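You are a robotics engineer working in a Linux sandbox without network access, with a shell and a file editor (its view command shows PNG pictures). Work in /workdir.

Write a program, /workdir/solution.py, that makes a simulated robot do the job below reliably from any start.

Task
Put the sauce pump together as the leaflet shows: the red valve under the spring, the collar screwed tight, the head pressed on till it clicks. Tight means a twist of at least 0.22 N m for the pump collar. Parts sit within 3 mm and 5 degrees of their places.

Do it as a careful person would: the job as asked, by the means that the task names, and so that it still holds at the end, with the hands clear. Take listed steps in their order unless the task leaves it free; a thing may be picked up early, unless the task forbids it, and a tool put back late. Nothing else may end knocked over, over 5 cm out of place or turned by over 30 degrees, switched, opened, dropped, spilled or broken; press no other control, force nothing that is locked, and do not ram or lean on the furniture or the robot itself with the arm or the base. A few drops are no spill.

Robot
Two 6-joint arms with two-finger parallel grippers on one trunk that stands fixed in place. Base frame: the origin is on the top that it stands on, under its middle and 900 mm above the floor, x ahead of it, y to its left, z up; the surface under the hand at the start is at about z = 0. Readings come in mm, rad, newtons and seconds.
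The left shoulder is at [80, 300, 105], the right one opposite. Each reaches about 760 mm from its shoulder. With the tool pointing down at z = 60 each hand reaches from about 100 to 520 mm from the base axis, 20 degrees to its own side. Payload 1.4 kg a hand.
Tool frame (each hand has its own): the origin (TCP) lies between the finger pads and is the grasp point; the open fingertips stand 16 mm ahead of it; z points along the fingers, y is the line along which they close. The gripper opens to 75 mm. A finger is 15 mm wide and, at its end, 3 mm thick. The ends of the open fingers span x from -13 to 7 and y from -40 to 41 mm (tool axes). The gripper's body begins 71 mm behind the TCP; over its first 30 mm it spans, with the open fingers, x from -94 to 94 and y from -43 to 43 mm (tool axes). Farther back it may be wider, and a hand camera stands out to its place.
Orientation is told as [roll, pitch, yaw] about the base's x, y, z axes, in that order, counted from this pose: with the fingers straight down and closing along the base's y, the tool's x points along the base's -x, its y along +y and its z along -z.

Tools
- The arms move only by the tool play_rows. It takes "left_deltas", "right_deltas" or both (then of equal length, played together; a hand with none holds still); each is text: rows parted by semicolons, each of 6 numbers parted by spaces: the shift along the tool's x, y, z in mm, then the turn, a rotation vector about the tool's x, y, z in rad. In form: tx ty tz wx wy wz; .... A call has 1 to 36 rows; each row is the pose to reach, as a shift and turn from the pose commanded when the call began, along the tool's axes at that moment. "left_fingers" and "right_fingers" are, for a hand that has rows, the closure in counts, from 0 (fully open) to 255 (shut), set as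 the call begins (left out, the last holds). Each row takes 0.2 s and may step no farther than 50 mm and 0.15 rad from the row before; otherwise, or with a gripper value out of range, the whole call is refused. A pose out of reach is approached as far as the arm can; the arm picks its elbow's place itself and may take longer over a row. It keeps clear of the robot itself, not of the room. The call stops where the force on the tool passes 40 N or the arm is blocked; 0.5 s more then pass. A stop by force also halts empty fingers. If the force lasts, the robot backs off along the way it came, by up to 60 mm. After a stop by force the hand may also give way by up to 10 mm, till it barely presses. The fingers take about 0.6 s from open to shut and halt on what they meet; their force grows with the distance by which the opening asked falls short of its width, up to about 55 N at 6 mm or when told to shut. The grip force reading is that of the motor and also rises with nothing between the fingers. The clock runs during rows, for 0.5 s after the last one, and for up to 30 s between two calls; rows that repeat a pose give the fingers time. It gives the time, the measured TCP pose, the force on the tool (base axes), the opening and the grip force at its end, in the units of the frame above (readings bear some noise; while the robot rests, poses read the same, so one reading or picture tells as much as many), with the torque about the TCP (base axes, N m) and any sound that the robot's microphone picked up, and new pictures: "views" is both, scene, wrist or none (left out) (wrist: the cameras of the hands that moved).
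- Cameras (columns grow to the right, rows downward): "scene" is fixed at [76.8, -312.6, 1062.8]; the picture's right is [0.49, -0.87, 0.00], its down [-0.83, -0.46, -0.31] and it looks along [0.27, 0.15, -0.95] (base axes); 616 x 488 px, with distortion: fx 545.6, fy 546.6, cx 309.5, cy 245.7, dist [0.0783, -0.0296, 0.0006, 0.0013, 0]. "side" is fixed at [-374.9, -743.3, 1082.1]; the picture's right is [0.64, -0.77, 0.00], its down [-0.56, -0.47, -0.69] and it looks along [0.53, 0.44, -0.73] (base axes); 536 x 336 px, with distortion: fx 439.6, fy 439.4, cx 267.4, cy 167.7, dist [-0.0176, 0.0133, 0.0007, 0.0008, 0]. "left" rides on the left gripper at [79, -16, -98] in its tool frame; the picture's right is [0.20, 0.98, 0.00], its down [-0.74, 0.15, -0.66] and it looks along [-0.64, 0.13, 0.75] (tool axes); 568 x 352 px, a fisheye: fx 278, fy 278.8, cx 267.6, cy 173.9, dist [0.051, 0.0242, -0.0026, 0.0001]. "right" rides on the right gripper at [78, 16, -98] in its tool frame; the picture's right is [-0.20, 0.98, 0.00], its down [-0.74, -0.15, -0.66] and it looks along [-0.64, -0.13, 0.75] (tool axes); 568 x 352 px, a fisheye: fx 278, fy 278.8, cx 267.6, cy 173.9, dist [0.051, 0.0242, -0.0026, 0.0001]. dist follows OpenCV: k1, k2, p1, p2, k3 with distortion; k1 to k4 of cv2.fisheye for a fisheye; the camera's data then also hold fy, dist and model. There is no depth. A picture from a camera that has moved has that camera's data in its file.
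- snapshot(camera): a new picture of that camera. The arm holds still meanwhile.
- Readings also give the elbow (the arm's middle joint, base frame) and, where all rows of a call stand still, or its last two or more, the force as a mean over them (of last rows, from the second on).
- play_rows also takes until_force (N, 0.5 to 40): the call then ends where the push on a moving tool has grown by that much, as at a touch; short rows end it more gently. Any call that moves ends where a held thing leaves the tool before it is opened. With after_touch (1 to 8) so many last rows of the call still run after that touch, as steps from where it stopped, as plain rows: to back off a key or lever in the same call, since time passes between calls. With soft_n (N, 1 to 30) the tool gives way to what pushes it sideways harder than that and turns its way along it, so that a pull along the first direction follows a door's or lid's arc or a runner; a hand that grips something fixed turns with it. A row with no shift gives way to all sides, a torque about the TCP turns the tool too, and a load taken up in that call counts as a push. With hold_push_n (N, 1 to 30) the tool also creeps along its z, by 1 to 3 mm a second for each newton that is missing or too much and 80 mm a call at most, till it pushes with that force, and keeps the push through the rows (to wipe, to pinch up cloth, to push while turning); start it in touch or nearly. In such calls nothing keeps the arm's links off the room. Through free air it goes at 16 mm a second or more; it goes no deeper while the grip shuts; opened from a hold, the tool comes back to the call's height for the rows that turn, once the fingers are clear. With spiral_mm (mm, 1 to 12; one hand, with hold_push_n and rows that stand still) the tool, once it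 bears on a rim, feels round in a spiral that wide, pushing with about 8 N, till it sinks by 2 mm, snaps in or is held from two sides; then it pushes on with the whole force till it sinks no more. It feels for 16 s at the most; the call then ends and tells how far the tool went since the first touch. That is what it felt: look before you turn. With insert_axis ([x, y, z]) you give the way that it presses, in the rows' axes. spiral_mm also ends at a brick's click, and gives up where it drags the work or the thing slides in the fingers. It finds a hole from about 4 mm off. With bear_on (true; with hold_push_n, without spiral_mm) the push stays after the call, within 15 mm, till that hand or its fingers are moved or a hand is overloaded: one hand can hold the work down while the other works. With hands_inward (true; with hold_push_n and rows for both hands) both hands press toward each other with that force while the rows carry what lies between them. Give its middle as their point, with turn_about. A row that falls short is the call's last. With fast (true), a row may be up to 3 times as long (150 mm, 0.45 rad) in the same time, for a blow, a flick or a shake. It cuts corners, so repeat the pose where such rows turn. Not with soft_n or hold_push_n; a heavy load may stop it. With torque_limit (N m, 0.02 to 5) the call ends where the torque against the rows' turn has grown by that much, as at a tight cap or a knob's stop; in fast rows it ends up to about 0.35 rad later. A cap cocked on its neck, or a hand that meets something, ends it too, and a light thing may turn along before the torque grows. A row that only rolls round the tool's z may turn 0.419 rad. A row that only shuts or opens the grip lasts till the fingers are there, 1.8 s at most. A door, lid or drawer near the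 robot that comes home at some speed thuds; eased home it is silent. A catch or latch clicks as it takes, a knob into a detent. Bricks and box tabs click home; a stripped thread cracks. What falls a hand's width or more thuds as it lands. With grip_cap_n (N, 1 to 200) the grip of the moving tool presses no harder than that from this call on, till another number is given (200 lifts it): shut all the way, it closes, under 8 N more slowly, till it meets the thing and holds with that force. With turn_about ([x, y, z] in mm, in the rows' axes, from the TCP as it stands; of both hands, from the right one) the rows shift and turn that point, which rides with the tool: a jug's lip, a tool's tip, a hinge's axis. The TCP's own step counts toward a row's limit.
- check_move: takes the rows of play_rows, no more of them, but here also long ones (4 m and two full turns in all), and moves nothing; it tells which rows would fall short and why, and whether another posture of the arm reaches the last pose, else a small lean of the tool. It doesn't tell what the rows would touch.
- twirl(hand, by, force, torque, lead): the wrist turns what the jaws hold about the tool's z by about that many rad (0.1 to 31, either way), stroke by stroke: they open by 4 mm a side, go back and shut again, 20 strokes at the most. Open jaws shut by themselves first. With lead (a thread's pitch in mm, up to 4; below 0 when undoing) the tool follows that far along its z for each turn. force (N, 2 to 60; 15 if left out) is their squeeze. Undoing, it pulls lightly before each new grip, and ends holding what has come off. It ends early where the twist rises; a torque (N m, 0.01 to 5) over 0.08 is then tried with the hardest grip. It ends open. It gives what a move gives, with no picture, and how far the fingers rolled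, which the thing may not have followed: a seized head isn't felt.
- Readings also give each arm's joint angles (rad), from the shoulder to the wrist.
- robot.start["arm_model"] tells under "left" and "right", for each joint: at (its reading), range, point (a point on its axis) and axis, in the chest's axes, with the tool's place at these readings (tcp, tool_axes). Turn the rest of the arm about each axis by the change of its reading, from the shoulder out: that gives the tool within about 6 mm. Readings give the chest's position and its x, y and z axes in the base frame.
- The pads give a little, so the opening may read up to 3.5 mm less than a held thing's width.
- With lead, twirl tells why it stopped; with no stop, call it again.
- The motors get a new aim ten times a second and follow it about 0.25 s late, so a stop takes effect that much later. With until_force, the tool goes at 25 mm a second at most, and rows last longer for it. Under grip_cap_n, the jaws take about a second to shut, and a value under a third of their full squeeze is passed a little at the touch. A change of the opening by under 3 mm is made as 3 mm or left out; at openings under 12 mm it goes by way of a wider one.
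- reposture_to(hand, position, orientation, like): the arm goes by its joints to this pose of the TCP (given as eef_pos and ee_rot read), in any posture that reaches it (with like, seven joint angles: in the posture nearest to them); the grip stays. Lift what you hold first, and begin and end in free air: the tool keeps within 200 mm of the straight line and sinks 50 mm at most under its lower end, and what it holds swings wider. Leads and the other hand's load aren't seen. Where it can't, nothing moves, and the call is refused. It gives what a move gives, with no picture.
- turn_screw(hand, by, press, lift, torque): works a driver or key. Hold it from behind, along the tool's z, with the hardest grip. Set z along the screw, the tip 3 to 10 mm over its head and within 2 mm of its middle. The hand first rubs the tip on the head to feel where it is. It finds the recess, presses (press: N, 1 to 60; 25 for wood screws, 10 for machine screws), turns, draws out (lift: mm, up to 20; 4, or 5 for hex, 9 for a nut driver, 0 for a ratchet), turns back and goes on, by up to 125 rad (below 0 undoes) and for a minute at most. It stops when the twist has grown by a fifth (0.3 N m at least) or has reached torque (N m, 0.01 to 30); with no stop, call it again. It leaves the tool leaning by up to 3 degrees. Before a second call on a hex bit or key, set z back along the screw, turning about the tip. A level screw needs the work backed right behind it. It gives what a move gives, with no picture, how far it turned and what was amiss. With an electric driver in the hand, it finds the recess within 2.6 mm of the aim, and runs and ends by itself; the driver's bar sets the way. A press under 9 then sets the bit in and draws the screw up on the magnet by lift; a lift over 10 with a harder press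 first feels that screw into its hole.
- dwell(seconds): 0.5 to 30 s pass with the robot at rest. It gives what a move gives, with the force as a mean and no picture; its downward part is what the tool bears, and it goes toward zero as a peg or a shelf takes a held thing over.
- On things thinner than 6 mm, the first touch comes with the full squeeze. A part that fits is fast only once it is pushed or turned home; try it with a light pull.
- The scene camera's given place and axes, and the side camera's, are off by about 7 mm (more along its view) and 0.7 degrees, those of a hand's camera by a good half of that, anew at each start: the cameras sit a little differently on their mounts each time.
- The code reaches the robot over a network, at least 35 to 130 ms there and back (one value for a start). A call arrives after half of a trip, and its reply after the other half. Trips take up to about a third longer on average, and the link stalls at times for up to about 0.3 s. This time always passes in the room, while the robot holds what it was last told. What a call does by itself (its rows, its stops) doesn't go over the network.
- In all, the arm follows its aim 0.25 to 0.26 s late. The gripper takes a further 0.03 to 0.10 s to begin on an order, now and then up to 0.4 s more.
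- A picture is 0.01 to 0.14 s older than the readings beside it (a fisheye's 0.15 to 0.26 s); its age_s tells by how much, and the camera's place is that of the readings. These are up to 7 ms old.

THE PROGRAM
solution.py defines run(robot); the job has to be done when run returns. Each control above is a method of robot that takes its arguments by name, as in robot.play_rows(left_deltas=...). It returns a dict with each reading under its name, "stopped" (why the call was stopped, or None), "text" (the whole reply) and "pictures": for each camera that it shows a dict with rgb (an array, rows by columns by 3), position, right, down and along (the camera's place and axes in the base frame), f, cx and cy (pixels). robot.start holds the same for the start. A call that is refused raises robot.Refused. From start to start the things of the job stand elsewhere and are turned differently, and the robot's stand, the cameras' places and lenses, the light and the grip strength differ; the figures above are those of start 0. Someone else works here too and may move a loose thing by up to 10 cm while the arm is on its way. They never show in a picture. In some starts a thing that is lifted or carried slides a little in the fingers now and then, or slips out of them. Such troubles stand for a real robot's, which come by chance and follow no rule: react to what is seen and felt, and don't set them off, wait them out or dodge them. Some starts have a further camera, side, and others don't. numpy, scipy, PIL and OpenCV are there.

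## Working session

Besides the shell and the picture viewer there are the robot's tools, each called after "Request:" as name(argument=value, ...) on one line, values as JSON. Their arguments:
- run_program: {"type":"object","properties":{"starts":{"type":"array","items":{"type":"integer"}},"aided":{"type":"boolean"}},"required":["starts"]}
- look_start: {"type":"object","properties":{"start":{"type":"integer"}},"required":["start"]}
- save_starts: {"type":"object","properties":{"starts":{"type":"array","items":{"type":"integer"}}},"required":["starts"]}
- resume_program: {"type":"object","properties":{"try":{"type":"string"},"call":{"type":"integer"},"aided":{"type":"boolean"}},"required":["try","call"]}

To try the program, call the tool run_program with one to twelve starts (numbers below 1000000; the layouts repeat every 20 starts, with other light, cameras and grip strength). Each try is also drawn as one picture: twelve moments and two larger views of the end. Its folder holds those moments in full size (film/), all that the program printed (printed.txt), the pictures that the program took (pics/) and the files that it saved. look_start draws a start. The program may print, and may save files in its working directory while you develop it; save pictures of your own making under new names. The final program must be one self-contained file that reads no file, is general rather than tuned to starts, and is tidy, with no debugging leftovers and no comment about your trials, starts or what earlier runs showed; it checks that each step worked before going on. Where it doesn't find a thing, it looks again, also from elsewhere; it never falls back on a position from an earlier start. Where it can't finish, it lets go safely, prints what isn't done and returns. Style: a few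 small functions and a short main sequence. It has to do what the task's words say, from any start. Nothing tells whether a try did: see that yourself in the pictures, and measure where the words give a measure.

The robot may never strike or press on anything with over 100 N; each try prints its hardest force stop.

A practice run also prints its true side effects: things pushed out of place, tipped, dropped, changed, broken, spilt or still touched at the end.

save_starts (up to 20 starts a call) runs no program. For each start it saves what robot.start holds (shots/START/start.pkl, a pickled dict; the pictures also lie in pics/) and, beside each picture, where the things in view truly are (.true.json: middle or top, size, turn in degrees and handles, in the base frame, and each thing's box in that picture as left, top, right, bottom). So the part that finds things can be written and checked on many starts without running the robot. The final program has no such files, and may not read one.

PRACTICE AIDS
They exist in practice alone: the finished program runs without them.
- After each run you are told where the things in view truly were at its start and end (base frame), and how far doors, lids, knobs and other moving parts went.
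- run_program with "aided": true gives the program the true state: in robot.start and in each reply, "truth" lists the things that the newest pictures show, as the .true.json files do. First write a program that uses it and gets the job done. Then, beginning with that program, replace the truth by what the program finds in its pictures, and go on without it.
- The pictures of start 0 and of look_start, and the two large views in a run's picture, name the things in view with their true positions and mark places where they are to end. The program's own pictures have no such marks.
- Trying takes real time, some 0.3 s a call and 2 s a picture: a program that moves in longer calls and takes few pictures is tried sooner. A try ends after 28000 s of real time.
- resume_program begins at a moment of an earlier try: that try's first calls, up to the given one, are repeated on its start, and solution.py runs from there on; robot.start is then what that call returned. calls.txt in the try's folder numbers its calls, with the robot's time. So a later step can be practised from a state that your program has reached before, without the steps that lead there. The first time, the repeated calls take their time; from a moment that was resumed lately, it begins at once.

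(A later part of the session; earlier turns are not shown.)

```bash
cd /workdir; grep -v "find \|refit\|shares\|located\|arrive\|twist" runs/045_start147/log.txt | cut -c1-190
```

```text
  98   NOT ALLOWED right right hand would fall short: row 21 (row 21: the arm can't take that pose from this posture; short by 67.0 mm and 5.829 rad; another posture of the arm reaches the l
  99   NOT ALLOWED right right hand would fall short: row 20 (row 20: the arm can't take that pose from this posture; short by 63.0 mm and 5.568 rad; another posture of the arm reaches the l
 151   NOT ALLOWED right right hand would fall short: row 21 (row 21: the arm can't take that pose from this posture; short by 66.0 mm and 5.742 rad; another posture of the arm reaches the l
 171   NOT ALLOWED left left hand would fall short: row 19 (row 19: joint 4 at its end (1 is at the shoulder); short by 49.0 mm and 5.061 rad; another posture of the arm reaches the last pos
 172   NOT ALLOWED left left hand would fall short: row 13 (row 13: joint 4 at its end (1 is at the shoulder); short by 50.0 mm and 4.416 rad; another posture of the arm reaches the last pos
 173   NOT ALLOWED left left hand would fall short: row 19 (row 19: joint 4 at its end (1 is at the shoulder); short by 47.0 mm and 4.869 rad; another posture of the arm reaches the last pos
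 174   NOT ALLOWED left left hand would fall short: row 19 (row 19: the arm can't take that pose from this posture; short by 48.0 mm and 5.201 rad; another posture of the arm reaches the las
 175   NOT ALLOWED left left hand would fall short: row 26 (row 26: the arm is stretched; short by 65.0 mm and 5.952 rad; another posture of the arm reaches the last pose)
 176   NOT ALLOWED right right hand would fall short: row 21 (row 21: the arm is stretched; short by 62.0 mm and 5.376 rad; another posture of the arm reaches the last pose)
 177   NOT ALLOWED right right hand would fall short: row 18 (row 18: the arm can't take that pose from this posture; short by 45.0 mm and 4.643 rad; another posture of the arm reaches the l
 178   NOT ALLOWED right right hand would fall short: row 18 (row 18: the arm is stretched; short by 62.0 mm and 5.428 rad; another posture of the arm reaches the last pose)
 179   NOT ALLOWED right right hand would fall short: row 18 (row 18: the arm can't take that pose from this posture; short by 45.0 mm and 4.555 rad; another posture of the arm reaches the l
 180   NOT ALLOWED right right hand would fall short: row 20 (row 20: the arm can't take that pose from this posture; short by 57.0 mm and 5.079 rad; another posture of the arm reaches the l
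 180 label [325.  19.  63.] t0 y-90 err [ 1.6 -0.9  1.3] T t0 y-90
 180 MOUNT lid cpu 132 t 459 mem 242
 180  BRING
 180   plan lid True left score 17.58 lean 25 h 23 end t0 [251. 261.  28.] t0 y146 err [-0.2 -1.5  2.9] T t0 y145
 183   approach left lid 0.49 [-1.5 -1.5 -1.2]
 187   closed 34.70 36.00
 192    watch d250 down 10 off-y 2
 194    sight crock 0.40/0.50 at [ 0.6  0.  19.3] t0.8 y-90.8 dp [-0.   0.1  0.7] dt [0. 0. 0.] TRUE [ -2.   1. 119.] t1 dy0 
 198    sight crock 0.44/0.49 at [-0.3  0.1  3.8] t0.1 y-90.0 dp [ 0.2  0.3 -0.1] dt [0. 0. 0.] TRUE [  0.   2. 104.] t1 dy1 
 204     lower f7 left 4.7 maxF 8 [ 0.2 -0.2 -1.7] off [1.9 0.8]
 205     wiggle 3.50 [1.1 0.  0. ] [-1.7  1.3 -3.5]
 209     lower f7 left 2.6 maxF 2 [-1.6  2.  -2.8] off [-0.6 -2.2]
 210     wiggle 5 [-0.7 -0.1 -0.5] [-1.8  1.2 -2.7]
 211     lower f7 left -0.0 maxF 2 [ 0.4 -0.2  2.3] off [-0.7 -0.1]
 213     sight crock 0.43/0.48 at [-1.8  1.4 -6.1] t0.6 y-90.0 dp [ 0.3 -0.1 -0.1] dt [0. 0. 0.] TRUE [ 0.  0. 94.] t0 dy0 L [ 0.  0. 94.] t0 dy0
 213    ENTER True
 216   lower f8 left 12.3 maxF 9 [-1.3  3.4 -3.2] off [ 0.1 -1.5]
 220    watch d190 down 29 off-y 3
 222   INSPECT 0.46/0.36 [-0.9  1.2 94.6] t0.4 y-89.9 TRUE [ 0. -1. 94.] t0 dy0 L [ 0. -1. 94.] t0 dy0 crock 3.] t0 y-90 err [ 1.6 -0.9  1.3] T t0 y-90
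 222 MOUNT barrel cpu 135 t 564 mem 244
 222  BRING
 222   plan barrel True left score 16.06 lean 25 h 95 end t0 [464. 196.  60.] t0 y90 err [ 0.  -0.2  0.5] T t0 y-16
 227   approach left barrel 0.46 [ 1.3  1.1 -0.3]
 231   closed 33.10 35.00
 236    watch d291 down 31 off-y 1
 238    sight lid 0.35/0.53 at [-1.4 -1.3 18.7] t1.0  dp [2.  0.2 3.4] dt [ 0.3 -1.6  0.1] TRUE [  0.   0. 138.] t2 dy0 
 242    sight lid 0.37/0.49 at [-0.1  2.3  5.1] t0.0  dp [-0.   0.3  0.5] dt [-0.2  0.8 -0.4] TRUE [ -1.  -3. 124.] t1 dy-1 
 245    sight lid 0.36/0.49 at [-0.5 -0.1  5.3] t0.2  dp [0.3 0.5 0.4] dt [-0.3 -0.2  0.1] TRUE [ -1.  -1. 125.] t1 dy0 
 255     lower f9 left -1.8 maxF 7 [ 0.1  1.3 -3.3] off [0.5 0. ]
 257     sight lid 0.32/0.51 at [  0.2  -0.2 -16.1] t0.2  dp [-0.7  0.6  0.1] dt [ 0.2 -0.3  0.3] TRUE [  0.  -1. 103.] t1 dy0 L [ 0. -1. 94.] t0 dy0
 257    ENTER True
 281   lower f24 left 5.5 maxF 28 [ 0.5 -1.5  0.6] off [ 3.8 -1.6]
 285    watch d251 down 28 off-y 2
 287   INSPECT 0.35/0.50 [-0.2  0.4 38. ] t0.4 y105.5 TRUE [ 1. -1. 38.] t2 dy0 L [ 0. -1. 94.] t0 dy0 crock 4.] t0 y-89 err [ 4.  -1.4  1.5] T t0 y-90
 287  PRESS
 292   approach left lid 0.56 [-1.4 -0.8 -0.1]
 306   lower f24 left 11.7 maxF 25 [2.  0.2 3.3] off [-0.1 -1.5]
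 310    watch d254 down 32 off-y 2
 312   INSPECT 0.33/0.56 [ 0.8 -0.2 34.7] t0.6 y0.0 TRUE [ 0.  0. 34.] t0 dy0 L [-1.  0. 94.] t0 dy0 crock 4.] t0 y-89 err [ 2.  -0.8  2. ] T t0 y-90
 312 MOUNT valve cpu 139 t 680 mem 244
 312  BRING
 312   plan valve True left score 15.93 lean 25 h 17 end t0 [335. 128.  21.] t0 y89 err [ 1.  -1.3  1.5] T t0 y-157
 317   approach left valve 0.63 [-0.7  0.1 -0.3]
 320   closed 18.70 21.00
 325    watch d251 down 19 off-y 0
 327    sight barrel 0.49/0.46 at [-2.2 -1.4 16.8] t0.4  dp [ 0.6 -0.6  0.9] dt [-0.3 -0.9 -0.5] TRUE [  1.   1. 146.] t1 dy-20 
 331    sight barrel 0.47/0.46 at [-0.8  0.9  5.2] t0.1  dp [ 0.2 -0.2 -0.1] dt [-0.1  0.3 -0.3] TRUE [  1.  -1. 134.] t1 dy-21 
 334    sight barrel 0.46/0.46 at [-0.5  0.3  4.5] t0.2  dp [ 0.2 -0.1  0.2] dt [-0.  -0.  -0.4] TRUE [  0.   0. 133.] t1 dy-20 
 340     lower f13 left 2.1 maxF 14 [-1.7  0.5 -0.2] off [0.5 0.4]
 342     sight barrel 0.27/0.45 0.26/0.45 at [ 0.1  0.4 -4.9] t0.6  dp [-0.1  0.1 -0.1] dt [ 1.1  0.6 -0. ] TRUE [  0.  -1. 124.] t0 dy-20 L [-1.  0. 94.] t0 dy0
 342    ENTER True
 347   lower f16 left 4.5 maxF 16 [-1.1  0.7  1.5] off [0.1 0.4]
 349 MOUNT spring cpu 143 t 734 mem 244
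 349  BRING
 349   plan spring True right score 14.27 lean 35 h 42 end t0 [ 475. -108.   33.] t0 y90 err [ 2.1 -0.6 -1.6] T t0 y-180
 354   approach right spring 0.52 [-0.3  1.5  1.4]
 358   closed 17.90 20.00
 363    watch d193 down 30 off-y 4
 365    sight barrel 0.39/0.49 at [-2.1 -0.6 19.2] t1.3  dp [1.8 1.  1. ] dt [ 0.4 -0.5  0.6] TRUE [  1.   0. 149.] t2 dy-129 
 369    sight barrel 0.32/0.50 at [ 0.2 -0.  12.7] t0.6  dp [0.8 0.1 0.7] dt [-0.5  0.6  0.3] TRUE [ -1.  -1. 142.] t2 dy-129 
 377     lower f15 left 11.4 maxF 15 [-0.2  0.6  0.2] off [0.1 1.2]
 379     sight barrel 0.34/0.51 at [-0.5 -1.7  0. ] t0.8  dp [-0.5 -0.2 -0.9] dt [-0.4  0.2  0.5] TRUE [  0.   2. 130.] t2 dy-129 L [ 0.  0. 94.] t0 dy0
 379    ENTER False
 384    sight barrel 0.35/0.51 at [-1.1 -0.8  4.9] t0.4  dp [-0.2 -0.2  0. ] dt [-0.8 -0.  -0.5] TRUE [  1.   1. 135.] t1 dy-130 
 387    sight barrel 0.35/0.49 at [-0.6  0.2  6. ] t0.7  dp [ 0.1 -0.3  0.3] dt [0.1 0.1 0.2] TRUE [  0.   0. 136.] t1 dy-130 
 396     lower f17 left -2.6 maxF 12 [1.6 2.1 2.6] off [1.1 0.4]
 398     sight barrel 0.28/0.47 0.28/0.47 at [ -1.2  -0.6 -12.8] t0.8  dp [ 0.2  0.1 -0. ] dt [ 0.5 -0.9  0.2] TRUE [  0.  -1. 118.] t1 dy-130 L [ 0. -1. 94.] t0 dy0
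 398    ENTER True
 412   lower f22 left 4.9 maxF 22 [-1.5 -1.3  0.8] off [2.1 0.4]
 414 MOUNT plunger cpu 148 t 815 mem 244
 414  BRING
 414   plan plunger True left score 17.51 lean 35 h 58 end t0 [ 423. -106.   59.] t0 y90 err [ 0.5 -0.9 -0.5] T t0 y-90
 419   approach left plunger 0.30 [1.7 1.3 2.8]
 422   closed 10.90 12.00
 427    watch d192 down 31 off-y 4
 429    sight barrel 0.31/0.53 at [-0.8  1.6 21.2] t0.3  dp [ 1.2 -0.2  0.4] dt [ 1.   1.8 -0.3] TRUE [  1.  -3. 150.] t0 dy-15 
 432    sight barrel 0.29/0.52 0.29/0.53 at [-0.4  0.1 19.8] t0.5  dp [ 0.6 -0.1 -0. ] dt [-0.4 -0.9 -0.2] TRUE [  0.  -1. 148.] t0 dy-15 
 444     lower f25 left -2.0 maxF 19 [-1.   2.5 -1.2] off [-0.5  0.1]
 446     sight barrel 0.22/0.52 0.23/0.52 at [ -1.4   0.8 -12.2] t0.9  dp [ 0.   0.1 -0.1] dt [-0.2 -1.3  0.1] TRUE [  1.  -2. 116.] t1 dy-15 L [ 0. -1. 94.] t0 dy0
 446    ENTER True
 460   lower f33 left 13.7 maxF 34 [-1.   1.5 -3.5] off [1.7 0.7]
 464    watch d189 down 32 off-y 1
 466   INSPECT 0.22/0.58 0.21/0.58 [  0.2   0.3 103. ] t0.9 y165.2 TRUE [  1.   0. 102.] t1 dy-14 L [ 1.  0. 94.] t0 dy0 crock 4.] t0 y-90 err [ 2.5 -1.9  2.5] T t0 y-90
 466 MOUNT collar cpu 153 t 884 mem 244
 466  BRING
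 466   plan collar True right score 18.12 lean 35 h 17 end t0 [210. -92.  24.] t26 y90 err [ 1.1 -2.   2.4] T t27 y98
 472   approach right collar 0.32 [-1.2  1.7 -0.2]
 478   closed 44.90 46.00
 483    watch d251 down 19 off-y 1
 485    sight plunger 0.44/0.24 0.44/0.24 at [ 0.9  2.2 38.6] t0.7  dp [0.7 0.6 1.4] dt [ 1.1  1.6 -0.5] TRUE [ -1.  -1. 213.] t1 dy96 tt1.0 [  1.   0. 102.] t1 dy-14
 489    sight plunger 0.38/0.23 0.39/0.23 at [-0.4 -0.5  3.7] t0.4  dp [ 0.1 -0.2  0.4] dt [-0.2  0.   0. ] TRUE [  1.   1. 178.] t2 dy96 tt1.0 [  1.   0. 102.] t1 dy-14
 494     lower f7 left 10.8 maxF 11 [-0.8  0.4  1.6] off [ 1.  -0.1]
 495     wiggle 3.50 [-1.2 -2.3 -3. ] [-2.  -0.3 -1.6]
 499     lower f7 left -0.0 maxF 1 [1.9 1.2 1.3] off [ 0.8 -0.4]
 501     sight plunger 0.36/0.18 0.37/0.18 at [  0.7  -0.3 -19.6] t0.8  dp [ 0.1 -0.2  0.1] dt [ 2.  -2.6 -0.4] TRUE [  2.  -2. 154.] t1 dy96 tt1.6 [  1.  -2. 102.] t1 dy-15
 501    ENTER True
 505    sight barrel 0.40/0.49 at [-1.7  2.5  5.4] t0.7  dp [0.2 0.  0.3] dt [-1.4  2.3  0. ] TRUE [  2.  -3. 135.] t2 dy96 
 508    sight barrel 0.37/0.48 at [-2.5  0.7  6.7] t1.1  dp [-0.1 -0.3  0.1] dt [-0.2  0.9  0.2] TRUE [  3.  -1. 136.] t3 dy96 
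 512    sight barrel 0.45/0.46 at [0.5 1.2 4.7] t0.2  dp [0.3 0.1 0.3] dt [ 0.1 -0.2  0. ] TRUE [  0.  -1. 134.] t1 dy95 
 516     lower f7 left -1.6 maxF 1 [2.1 2.1 0.5] off [ 0.2 -0.4]
 518     sight barrel 0.50/0.49 at [ 1.   0.6 -9.4] t0.9  dp [ 0.2  0.1 -0.1] dt [ 0.2 -0.6 -0.3] TRUE [  0.   0. 120.] t1 dy95 L [ 0.  0. 94.] t0 dy0
 518    ENTER True
 524   lower f8 left 20.1 maxF 11 [ 0.6 -1.4 -1.6] off [1.1 1.5]
 528    watch d217 down 32 off-y 8
 530   INSPECT 0.49/0.56 [  0.1  -0.2 115.9] t0.6 y89.6 TRUE [  1.   1. 116.] t0 dy95 L [ 1.  1. 94.] t0 dy0 crock   64.] t0 y-90 err [3.8 1.  1.9] T t0 y-90
 535    approach left collar 0.46 [-0.1 -3.5 -0.5]
 615      STOP stopped in row 3 (left hand): the torque grew by the amount asked; the commanded pose is now the measured one
 620  screwed [ 0.   0.1 -0. ]
 622   watch d195 down 28 off-y 1
 624  INSPECT 0.46/0.67 [  0.2  -0.1 108.1] t0.4 y0.0 TRUE [  0.   0. 108.] t0 dy85 L [ 0.  0. 94.] t0 dy0 crock 3.] t0 y-90 err [ 3.3 -0.7  1.2] T t0 y-90
 624 MOUNT first ring cpu 161 t 1192 mem 256
 624  BRING
 624   plan first ring True right score 15.41 lean 35 h 13 end t0 [ 337. -235.   19.] t0 y90 err [ 0.8 -1.6  0.7] T t0 y171
 629   approach right first ring 0.47 [-0.8  2.   0.8]
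 632   closed 22.20 24.00
 637    watch d249 down 18 off-y 1
 639    sight plunger 0.49/0.44 at [ 0.7  1.9 16.7] t0.8  dp [0.5 0.5 0.2] dt [-0.1 -0.1  0.5] TRUE [ -1.  -2. 213.] t0 dy-144 tt0.2 [  0.   0. 102.] t1 dy-16
 643    sight plunger 0.49/0.45 at [-0.7 -2.   3.8] t0.9  dp [0.3 0.1 0.2] dt [-1.   0.3 -0.2] TRUE [  1.   2. 200.] t2 dy-144 tt0.2 [  0.   0. 102.] t1 dy-16
 646    sight plunger 0.47/0.44 at [ 0.5 -0.7  5.9] t1.4  dp [ 0.  -0.3  0.4] dt [ 0.4 -0.5 -0.2] TRUE [  0.   0. 202.] t2 dy-145 tt0.3 [  0.   0. 102.] t1 dy-16
 650     lower f7 left 11.2 maxF 10 [-0.8 -0.9  1.2] off [1.  1.1]
 651     wiggle 3.50 [-1.5 -2.4  0.3] [-0.1 -1.   1.1]
 655     lower f7 left -2.4 maxF 5 [1.3 2.  1.4] off [-3. -1.]
 657     sight plunger 0.47/0.46 at [  2.4   0.9 -22.3] t2.7  dp [ 0.6  0.3 -0.3] dt [-1.  -0.2 -0.4] TRUE [ -2.  -2. 174.] t1 dy-145 tt0.5 [ -1.  -2. 102.] t2 dy-16
 657    ENTER True
 670   lower f8 left 18.4 maxF 10 [ 1.4  1.4 -0.1] off [1.7 0.9]
 674    watch d220 down 28 off-y 2
 676   INSPECT 0.52/0.37 [  0.1   0.5 134.6] t0.3 y134.6 TRUE [ -1.  -2. 134.] t0 dy-145 L [-1. -1. 94.] t0 dy0 crock 4.] t0 y-90 err [ 2.4 -0.1  1.6] T t0 y-90
 676 MOUNT second ring cpu 164 t 1265 mem 264
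 676  BRING
 676   plan second ring True left score 13.74 lean 45 h 13 end t0 [428.  65.  18.] t0 y90 err [0.6 0.  0.1] T t0 y39
 681   approach left second ring 0.60 [-0.4 -0.3  0.9]
 687   closed 22.60 24.00
 693    watch d249 down 19 off-y 2
 695    sight plunger 0.44/0.40 at [-3.1  0.1 18.3] t0.3  dp [ 0.5 -0.2  1.2] dt [-1.4 -3.4  1.4] TRUE [  2.  -2. 215.] t1 dy-158 tt0.5 [ -1.  -2. 102.] t1 dy-16
 699    sight plunger 0.41/0.44 at [-1.4  0.5  5.5] t0.3  dp [0.1 0.1 0.1] dt [-0.9  0.2 -0.7] TRUE [  0.  -3. 202.] t2 dy-158 tt0.9 [ -1.  -2. 102.] t1 dy-16
 702    sight plunger 0.41/0.44 at [-0.6  1.4  3.7] t0.9  dp [ 0.2 -0.1 -0.1] dt [ 0.1 -0.5  0.3] TRUE [ -1.  -4. 201.] t2 dy-158 tt1.1 [ -1.  -2. 102.] t1 dy-16
 705    sight plunger 0.39/0.42 at [0.1 0.1 5.6] t0.8  dp [-0.1  0.2  0.4] dt [-0.   0.1 -0. ] TRUE [ -2.  -3. 203.] t2 dy-158 tt1.1 [ -1.  -2. 102.] t1 dy-16
 710     lower f7 left 10.3 maxF 7 [-0.8  0.8  2.1] off [-0.1 -1.6]
 711     wiggle 3.50 [-2.6  4.  -2. ] [-0.2  0.7  0.5]
 716     lower f7 left -1.4 maxF 2 [ 1.  -2.2  1.5] off [-0.2  0.5]
 718     sight plunger 0.32/0.48 at [  2.1  -0.8 -21.2] t1.3  dp [ 0.2 -0.1 -0.1] dt [ 1.3  0.9 -0.3] TRUE [ -3.  -2. 175.] t1 dy-159 tt1.1 [ -2.  -1. 102.] t2 dy-16
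 718    ENTER True
 730   lower f8 left 13.7 maxF 12 [-0.9  1.1 -1. ] off [ 0.3 -0.9]
 734    watch d221 down 33 off-y 5
 736   INSPECT 0.43/0.41 [  0.6   0.4 145.7] t0.7 y-104.8 TRUE [ -2.  -1. 146.] t0 dy-159 L [-1. -1. 94.] t0 dy0 crock 5.] t0 y-90 err [ 1.8 -3.3  3.2] T t0 y-90
 736 MOUNT head cpu 169 t 1354 mem 273
 736  BRING
 736   plan head True left score 17.73 lean 35 h 14 end t0 [ 255. -200.   24.] t0 y-95 err [ 1.1 -1.3 -0.3] T t0 y-95
 741   approach left head 0.44 [ 3.1 -2.8  2.3]
 744   closed 33.10 34.00
 749    watch d254 down 19 off-y 1
 751    sight plunger 0.38/0.49 at [ 2.6 -2.5 15.6] t0.5 y-1.1 dp [-0.1  0.7  0.3] dt [ 0.1  0.3 -1.6] TRUE [ -6.   2. 212.] t0 dy-1 tt0.5 [ -2.  -1. 102.] t2 dy-16
 755    sight plunger 0.41/0.48 at [-2.9 -0.4  4.8] t0.8 y0.5 dp [ 0.3 -0.1  0.2] dt [-1.7 -0.7 -0.6] TRUE [ -1.  -1. 200.] t1 dy1 tt0.9 [ -2.  -1. 102.] t2 dy-16
 758    sight plunger 0.40/0.48 at [-1.  -1.2  5.4] t1.3 y1.0 dp [0.1 0.1 0.4] dt [-0.3 -0.3 -0.1] TRUE [ -3.   0. 202.] t1 dy1 tt1.0 [ -2.  -1. 102.] t2 dy-16
 762    sight plunger 0.41/0.50 at [ 2.9 -0.8  3.3] t0.5 y-0.5 dp [-0.2  0.4  0.2] dt [1.2 0.  0.4] TRUE [ -6.  -0. 200.] t1 dy-1 tt1.0 [ -2.  -1. 102.] t2 dy-16
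 765    sight plunger 0.39/0.48 at [1.2 0.  5.9] t0.2 y-0.4 dp [-0.   0.3  0.1] dt [ 0.3  0.4 -0. ] TRUE [ -4.  -1. 202.] t1 dy-1 tt1.0 [ -2.  -1. 102.] t2 dy-16
 773     lower f7 left 2.5 maxF 11 [-0.8  1.9 -4.8] off [ 1.1 -1.3]
 774     wiggle 2.50 [ 0.3  0.7 -0.9] [-0.3  0.3  4.2]
 779     lower f7 left 3.2 maxF 7 [ 0.  -0.2 -4.3] off [1.8 0.7]
 780     wiggle 4 [ 0.6  0.7 -0.7] [-1.4  1.  -0.9]
 785     lower f7 left 5.1 maxF 10 [-2.2  1.3 -5.7] off [0.9 1.1]
 787     sight plunger 0.39/0.52 at [-1.3  0.2 -2.3] t0.5 y0.2 dp [ 0.4 -0.1 -0.2] dt [3.3 1.2 2.2] TRUE [  0.   0. 196.] t1 dy0 tt0.2 [  0.   0. 104.] t0 dy-16
 787    ENTER False
 791    sight plunger 0.39/0.47 at [-0.9  0.5 -1.5] t1.8 y0.9 dp [ 1.2 -0.9 -1. ] dt [-2.6  0.5  4.6] TRUE [ -2.   1. 202.] t3 dy0 tt0.9 [ -3.   3. 110.] t2 dy-16
 795    sight plunger 0.39/0.54 at [-0.1 -0.5 -1.4] t1.3 y-0.4 dp [ 1.  -0.6 -0.8] dt [ 0.4 -2.   6.1] TRUE [ -3.   2. 210.] t1 dy-1 tt0.9 [ -3.   1. 118.] t1 dy-17
 799    sight plunger 0.41/0.53 at [-0.1 -0.2 -1.6] t0.7 y0.3 dp [ 0.5 -0.4 -0.3] dt [ 1.4 -0.6  4.9] TRUE [ -3.   0. 214.] t0 dy0 tt1.0 [ -3.   0. 122.] t1 dy-16
 802    sight plunger 0.39/0.51 at [-0.1 -0.1 -1.4] t0.6 y0.6 dp [ 0.4 -0.3  0.1] dt [ 0.1 -0.5  5.2] TRUE [ -3.   1. 220.] t1 dy0 tt0.9 [ -3.   0. 128.] t1 dy-16
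 805     lower f7 left 0.3 maxF 0 [ 1.5 -2.1 -1.1] off [-0.2  1. ]
 807     sight plunger 0.39/0.52 at [-1.2  0.3 -2.7] t0.2 y0.4 dp [-0.9  1.2  0.6] dt [-1.6  2.6 -1.5] TRUE [ -3.   1. 216.] t1 dy0 tt1.1 [ -4.   1. 124.] t0 dy-16
 807    ENTER True
 820   lower f28 left 3.4 maxF 8 [-0.6 -0.4 -3.5] off [ 6.5 -4.7]
 822   watch d250 down -2 off-y 15
 824   sight plunger 0.34/0.21 0.37/0.25 at [ -5.1   3.7 -16. ] t1.2 y-1.3 dp [-1.   0.6  0.5] dt [ 1.8 -0.8 -1.6] TRUE [  3.  -4. 200.] t3 dy0 tt1.4 [  2.  -3. 110.] t3 dy-16
 827   sight plunger 0.34/0.22 0.34/0.39 at [-5.4  3.2 -7.3] t0.5 y-0.8 dp [-0.7  0.7  0.2] dt [-6.2  3.2 -7.5] TRUE [ -2.   0. 200.] t1 dy1 tt1.3 [ -3.   2. 110.] t3 dy-15
 831    watch d219 down 19 off-y 0
 833   INSPECT 0.42/0.50 [ -1.3  -0.3 191.4] t1.3 y-0.8 TRUE [ -6.   4. 198.] t5 dy1 L [ -6.   4. 100.] t0 dy1 crock 2.] t0 y-90 err [-5.   2.1 10. ] T t0 y-90
 833  PUSH_AGAIN
 838   approach left head 0.37 [ 0.5 -0.4  0.4]
 841   closed 32.40 34.00
 852   lower f28 left 9.6 maxF 31 [-1.3 -1.1  4.7] off [ 8.5 -4.8]
 854   watch d251 down 17 off-y 5
 856   sight plunger 0.37/0.42 at [-1.3  1.2 -8.3] t5.4 y1.0 dp [-0.1  0.2  0.9] dt [ 6.6 -2.5 -2.8] TRUE [  1.  -2. 190.] t6 dy2 tt2.5 [  1.   0. 106.] t4 dy-15
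 860   sight plunger 0.39/0.52 at [ 0.3 -0.4 -6.7] t1.4 y0.7 dp [ 1.  -0.5 -0.1] dt [ 1.6 -1.5 -0.6] TRUE [  1.  -2. 192.] t1 dy1 tt3.1 [  1.   0. 106.] t3 dy-15
 864   sight plunger 0.37/0.53 at [ 0.3 -0.7 -6.5] t0.0 y0.1 dp [ 0.7 -0.3 -0.4] dt [ 0.2 -0.2 -0.7] TRUE [  1.  -1. 192.] t1 dy0 tt3.3 [  1.   1. 106.] t2 dy-15
 868    watch d219 down 19 off-y 1
 870   INSPECT 0.38/0.52 [ -1.4   1.6 190.5] t2.1 y0.2 TRUE [  1.  -1. 192.] t1 dy0 L [ 0.  3. 97.] t3 dy1 crock   67.] t0 y-90 err [2.  0.  5.2] T t0 y-90
 870  PUSH_AGAIN
 875   approach left head 0.45 [ 1.1 -0.1 -2.1]
 880   closed 33.10 34.00
 885     HEARD ['heard: snap'] {'heard': 'snap'}
 887   lower f28 left 11.3 maxF 16 [-0.1  0.6  0.7] off [-0.3 -2.9]
 889   watch d247 down 19 off-y 22
 891   sight plunger 0.37/0.50 at [-0.   1.3 -9. ] t0.8 y-0.4 dp [ 1.9 -1.5  0.8] dt [-0.6 -0.4 -0.5] TRUE [  1.  -3. 190.] t1 dy0 tt4.2 [  1.   0. 106.] t3 dy-15
 895    watch d220 down 19 off-y 1
 897   INSPECT 0.39/0.51 [ -1.1   3.  188.8] t1.9 y1.5 TRUE [  0.  -3. 190.] t2 dy0 L [ 0.  3. 97.] t3 dy1 crock 6.] t0 y-90 err [ 2.5 -1.   4.3] T t0 y-90
 897 DONE t 1564
 904 END lid [ 0.  3. 97.] t3 dy1; barrel [ 0.  4. 37.] t3 dy1; valve [ 0.  6. 43.] t3 dy-19; spring [ 1.  4. 59.] t3 dy-128; plunger [  0.   0. 104.] t3 dy-15; collar [  0.   2. 111.] t3 dy
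```

```bash
cd /workdir; F='find \|refit\|shares\|located\|arrive\|twist\|NOT ALL'; grep -v "$F" runs/045_start144/log.txt | awk '$1>=799' | cut -c1-170; echo; grep -v "$F" runs/045_start143/log.txt | awk '$1>=689' | cut -c1-170;  echo; grep -v "$F" runs/045_start156/log.txt | awk '$1>=815' | cut -c1-170; for s in 143 144 146 147 148 149 150 152 153 156; do grep -c "NOT ALL" runs/045_start$s/log.txt; done
```

```text
 799   INSPECT 0.43/0.43 [ -1.   -0.4 146.4] t0.4 y134.4 TRUE [  1.   0. 146.] t0 dy-33 L [ 0.  1. 94.] t0 dy0 crock 64.] t0 y-117 err [2.7 1.  2.2] T t0 y-117
 799 MOUNT head cpu 185 t 1438 mem 304
 799  BRING
 799   plan head False right score 38.58 lean 25 h 14 end t0 [ 281. -369.   25.] t0 y-172 err [-3.2 -1.5  0.9] T t0 y-173
 807   approach right head 0.64 [ 0.1  2.9 -0.4]
 811   closed 33.00 34.00
 812   SET_DOWN
 824    lower f5 left 5.0 maxF 12 [-1.8 -1.2  3.8] off [0.6 1.8]
 832  BRING
 832   plan head True right score 17.02 lean 45 h 14 end t0 [ 291. -359.   27.] t4 y-179 err [-1.6 -0.2  2.6] T t0 y179
 837   approach right head 0.21 [ 0.9 -1.   1.2]
 841   closed 32.30 34.00
 848    watch d249 down 18 off-y 2
 850    sight plunger 0.16/0.41 0.21/0.41 at [-4.9 -3.8 15.1] t4.6 y8.9 dp [ 7.2  1.1 -0.7] dt [ 2.2 -1.   0.3] TRUE [ 13.   4. 212.] t6 dy18 tt0.9 [  1.   1. 102.] t1 dy
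 854    sight plunger 0.19/0.43 0.35/0.42 at [-8.  -3.   8.2] t2.2 y8.5 dp [8.5 1.4 3.3] dt [-0.3  1.  -0.5] TRUE [  9.   1. 204.] t2 dy9 tt1.4 [  1.   1. 102.] t1 dy-19
 858    sight plunger 0.32/0.49 at [ 1.1 -0.2  4.6] t1.4 y0.3 dp [ 0.2 -0.   0.1] dt [ 0.2 -1.2 -0.1] TRUE [ -1.   2. 200.] t2 dy0 tt1.9 [  1.   1. 102.] t1 dy-19
 864     lower f7 left 2.4 maxF 9 [ 1.4 -0.4 -1.6] off [0.9 0.8]
 865     wiggle 2.50 [ 0.8 -0.5  0.1] [-1.  -0.8 -1.2]
 871     lower f7 left 2.7 maxF 10 [ 0.  -0.2 -1.6] off [ 1.  -1.2]
 872     wiggle 4 [ 0.8 -0.9  0.7] [-0.8  0.3 -0.2]
 876     lower f7 left 3.7 maxF 8 [-0.7 -0.1 -2.7] off [0.9 0.1]
 878     sight plunger 0.34/0.49 at [-3.4 -1.4 -2.3] t0.8 y-0.8 dp [ 0.4 -0.1 -0.3] dt [ 2.2 -1.7  0.7] TRUE [  5.  -0. 194.] t2 dy-1 tt2.6 [  2.  -1. 102.] t3 dy-23
 878    ENTER False
 883    sight plunger 0.32/0.48 at [-2.7 -0.9  4.8] t0.7 y0.4 dp [ 0.4 -0.1  0.1] dt [-1.7  1.7 -0.6] TRUE [  3.   0. 200.] t2 dy0 tt2.8 [  1.   0. 102.] t2 dy-23
 886    sight plunger 0.31/0.49 at [ 0.1 -0.4  4.9] t0.8 y0.8 dp [-0.3 -0.1  0.2] dt [ 0.2  0.2 -0.2] TRUE [  0.   0. 200.] t2 dy0 tt3.0 [  1.   0. 102.] t2 dy-23
 893     lower f7 left 2.9 maxF 9 [ 0.6  1.1 -2.6] off [ 2.1 -1.5]
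 894     wiggle 2.50 [ 1.  -1.   0.2] [-1.6  0.7  1. ]
 899     lower f7 left 2.7 maxF 8 [ 0.7  0.  -2.8] off [0.1 1. ]
 900     wiggle 4 [0.5 0.4 0.6] [-1.7  0.1  1.2]
 905     lower f7 left 2.5 maxF 7 [ 0.9 -0.7 -2.6] off [-0.7  0.3]
 907     sight plunger 0.31/0.49 at [-1.8 -1.2 -2.7] t1.0 y-0.2 dp [-0.5 -0.1 -0.1] dt [ 1.6 -2.   0.1] TRUE [  4.   0. 194.] t1 dy0 tt3.2 [  2.   0. 102.] t2 dy-26
 907    ENTER True
 912     HEARD ['heard: snap'] {'heard': 'snap'}
 914   lower f28 left 14.6 maxF 15 [ 1.3  0.4 -1. ] off [-0.1  0.9]
 916   watch d221 down 7 off-y 1
 918   sight plunger 0.34/0.51 at [-1.6 -0.8 -7.6] t1.4 y0.5 dp [-0.5 -0.   0.3] dt [-0.   0.9  0.9] TRUE [  3.   0. 188.] t1 dy0 tt3.4 [  2.   0. 102.] t3 dy-26
 922    watch d191 down 21 off-y 1
 924   INSPECT 0.32/0.43 [ -0.2  -0.3 189.1] t0.8 y2.2 TRUE [ -1.   0. 188.] t4 dy0 L [ 0.  0. 94.] t0 dy0 crock ] t0 y-117 err [-0.  -0.9  2.2] T t0 y-117
 924  PUSH_AGAIN
 930   approach right head 0.23 [-0.3  0.8 -2.1]
 934   closed 33.50 34.00
 940   lower f7 left 12.7 maxF 7 [-0.3  1.   0.9] off [2.8 1.4]
 943   watch d219 down -4 off-y 4
 945   sight plunger 0.21/0.47 0.34/0.47 at [-0.5 -0.9 -7.9] t7.2 y0.5 dp [3.1 0.1 2.3] dt [1.1 1.  0.8] TRUE [  0.   1. 186.] t7 dy0 tt2.7 [  1.   0. 102.] t1 dy-25
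 949   sight plunger 0.35/0.48 at [ 0.6  0.3 -7. ] t0.0 y0.0 dp [-0.3 -0.3  0.4] dt [-0.6 -0.4 -0. ] TRUE [ -1.   1. 190.] t1 dy-1 tt2.2 [ -1.   0. 102.] t1 dy-25
 951 OOPS ['g_work 208 push_down', 'g_work 214 inspect', 'g_work 76 watch', 'f_job 72 take_post', 'a_core 450 allows'] KeyboardInterrupt: out of time
 954 END lid [ 0.  0. 94.] t0 dy0; barrel [ 0.  0. 34.] t0 dy-64; valve [ 0.  0. 40.] t0 dy-143; spring [ 0.  0. 56.] t0 dy-119; plunger [ -1.   0. 102.] t0 dy-25; collar

 689   INSPECT 0.39/0.42 [  0.    0.8 146.2] t0.3 y103.8 TRUE [  1.  -1. 146.] t0 dy100 L [ 0.  0. 94.] t0 dy0 crock   64.] t0 y-19 err [3.2 0.9 2.1] T t0 y-19
 689 MOUNT head cpu 115 t 1186 mem 250
 689  BRING
 689   plan head True right score 17.60 lean 35 h 14 end t0 [ 299. -364.   26.] t8 y-92 err [-2.3  0.8  2.4] T t0 y-92
 695   approach right head 0.20 [3.4 2.5 1.9]
 698   closed 32.70 34.00
 704    watch d248 down 19 off-y 3
 706    sight plunger 0.33/0.43 at [-3.6  0.7 17.9] t3.0 y-3.1 dp [2.3 2.3 1.1] dt [ 0.2 -1.3 -0.8] TRUE [  1.   1. 212.] t8 dy5 tt0.6 [  1.   0. 102.] t0 dy-105
 710    sight plunger 0.32/0.45 at [ 1.4 -1.   4.8] t0.5 y-0.7 dp [0.1 0.1 0.3] dt [ 0.7  1.7 -0.4] TRUE [ -0.  -2. 200.] t5 dy8 tt1.1 [  1.   0. 102.] t0 dy-105
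 713    sight plunger 0.36/0.46 at [ 0.5 -0.9  5.3] t0.2 y-0.1 dp [ 0.1 -0.1  0.1] dt [ 0.3 -0.7  0.1] TRUE [ -0.  -1. 200.] t5 dy8 tt1.3 [  1.   0. 102.] t0 dy-105
 719     lower f7 left 2.3 maxF 7 [-0.5 -0.3 -1.6] off [0.  1.7]
 720     wiggle 2.50 [1.3 0.6 0.9] [-1.4 -1.2  2.3]
 724     lower f7 left 1.9 maxF 7 [ 0.  -0.5  0.7] off [-0.5 -0. ]
 726     sight plunger 0.34/0.46 at [-0.5 -0.4 -3.1] t0.3 y-0.2 dp [-0.  -0.3 -0. ] dt [ 0.   1.3 -0. ] TRUE [  2.   2. 192.] t5 dy8 tt1.5 [  1.   1. 102.] t1 dy-105
 726    ENTER True
 730     HEARD ['heard: snap'] {'heard': 'snap'}
 732   lower f28 left 14.3 maxF 16 [-2.5 -0.6 -4.5] off [0.2 1.1]
 734   watch d194 down 23 off-y 32
 736   sight plunger 0.32/0.46 at [ 0.4 -1.1 -7.9] t0.3 y-0.1 dp [ 0.2  0.  -0. ] dt [1.  1.6 0.2] TRUE [  1.   1. 186.] t4 dy8 tt1.7 [  1.   1. 102.] t1 dy-105
 740    watch d219 down 19 off-y 0
 742   INSPECT 0.38/0.52 [ -0.4   0.8 188.5] t1.7 y4.3 TRUE [  1.   1. 186.] t5 dy8 L [ 0.  1. 94.] t0 dy0 crock   63.] t0 y-19 err [3.5 1.  0.7] T t0 y-19
 742  PUSH_AGAIN
 748   approach right head 0.47 [-0.   1.3 -1. ]
 754   closed 33.00 34.00
 760   lower f7 left 12.7 maxF 10 [-1.4 -0.8  0.9] off [1.6 0.5]
 763   watch d245 down 10 off-y 26
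 765   sight plunger 0.33/0.44 at [-0.5  0.5 -8.2] t2.8 y2.2 dp [0.6 0.3 0.5] dt [0.2 0.5 0.4] TRUE [  1.  -1. 186.] t6 dy7 tt2.1 [  1.   1. 102.] t1 dy-106
 770   sight plunger 0.34/0.45 at [ 0.2  0.4 -9. ] t0.3 y0.3 dp [ 0.  -0.   0.1] dt [-0.9 -0.3 -0.3] TRUE [  1.  -1. 188.] t3 dy5 tt2.0 [  1.   0. 102.] t1 dy-108
 774    watch d221 down 20 off-y 5
 776   INSPECT 0.47/0.48 [ -0.4   0.5 188.7] t0.4 y1.7 TRUE [ -0.   0. 188.] t3 dy5 L [ 0.  1. 94.] t0 dy0 crock   63.] t0 y-19 err [3.7 1.3 0.9] T t0 y-19
 776 DONE t 1315
 784 END lid [ 0.  1. 94.] t0 dy0; barrel [ 1.  1. 34.] t0 dy-18; valve [ 1.  1. 40.] t0 dy-103; spring [ 1.  1. 56.] t180 dy21; plunger [  0.   1. 102.] t0 dy-108; colla

 815   INSPECT 0.40/0.41 [ -0.8   0.2 146. ] t0.6 y104.7 TRUE [  1.   2. 146.] t0 dy141 L [ 0.  1. 94.] t0 dy0 crock   64.] t0 y-53 err [4.4 1.1 1.9] T t0 y-53
 815 MOUNT head cpu 200 t 1573 mem 375
 815  BRING
 815   plan head False right score 38.70 lean 35 h 14 end t0 [ 479. -499.   15.] t23 y80 err [-3.2  0.9 -2. ] T t18 y80
 821   approach right head 0.29 [ 1.7 -0.8 -1.1]
 827   closed 33.10 34.00
 828   SET_DOWN
 838    lower f5 left 8.5 maxF 13 [-2.  -2.   6.4] off [0.9 2.1]
 852  BRING
 852   plan head True right score 16.37 lean 25 h 14 end t0 [ 313. -456.   25.] t4 y162 err [-2.1  0.7  0.5] T t0 y163
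 856   approach right head 0.35 [-1.1 -0.9  1.3]
 859   closed 33.20 34.00
 866    watch d247 down 24 off-y 1
 868    sight plunger 0.42/0.44 at [ 0.9 -0.5 14.9] t0.2 y0.2 dp [1.5 0.7 0.3] dt [ 0.4  0.4 -0.3] TRUE [ -1.   1. 212.] t4 dy1 tt0.7 [  1.   1. 102.] t1 dy-75
 872    sight plunger 0.40/0.45 at [-0.5  2.5  4.2] t0.8 y-0.0 dp [0.5 0.2 0. ] dt [-0.5  0.9 -0.4] TRUE [  1.  -1. 200.] t5 dy0 tt1.1 [  1.   1. 102.] t1 dy-75
 875    sight plunger 0.40/0.46 at [0.5 0.6 4.7] t1.1 y0.3 dp [0.2 0.1 0.1] dt [ 0.4  0.4 -0.4] TRUE [  0.   0. 200.] t5 dy0 tt1.4 [  1.   1. 102.] t1 dy-75
 876 OOPS ['g_work 155 enter', 'g_work 151 lower', 'a_core 402 lower', 'a_core 295 play', 'a_core 436 call'] KeyboardInterrupt: out of time
 879 END lid [ 0.  1. 94.] t0 dy0; barrel [ 0.  1. 34.] t0 dy57; valve [ 0.  1. 40.] t0 dy161; spring [ 1.  1. 56.] t0 dy173; plunger [  1.   1. 102.] t1 dy-75; collar [ 
10
18
15
13
26
16
10
36
30
12
```

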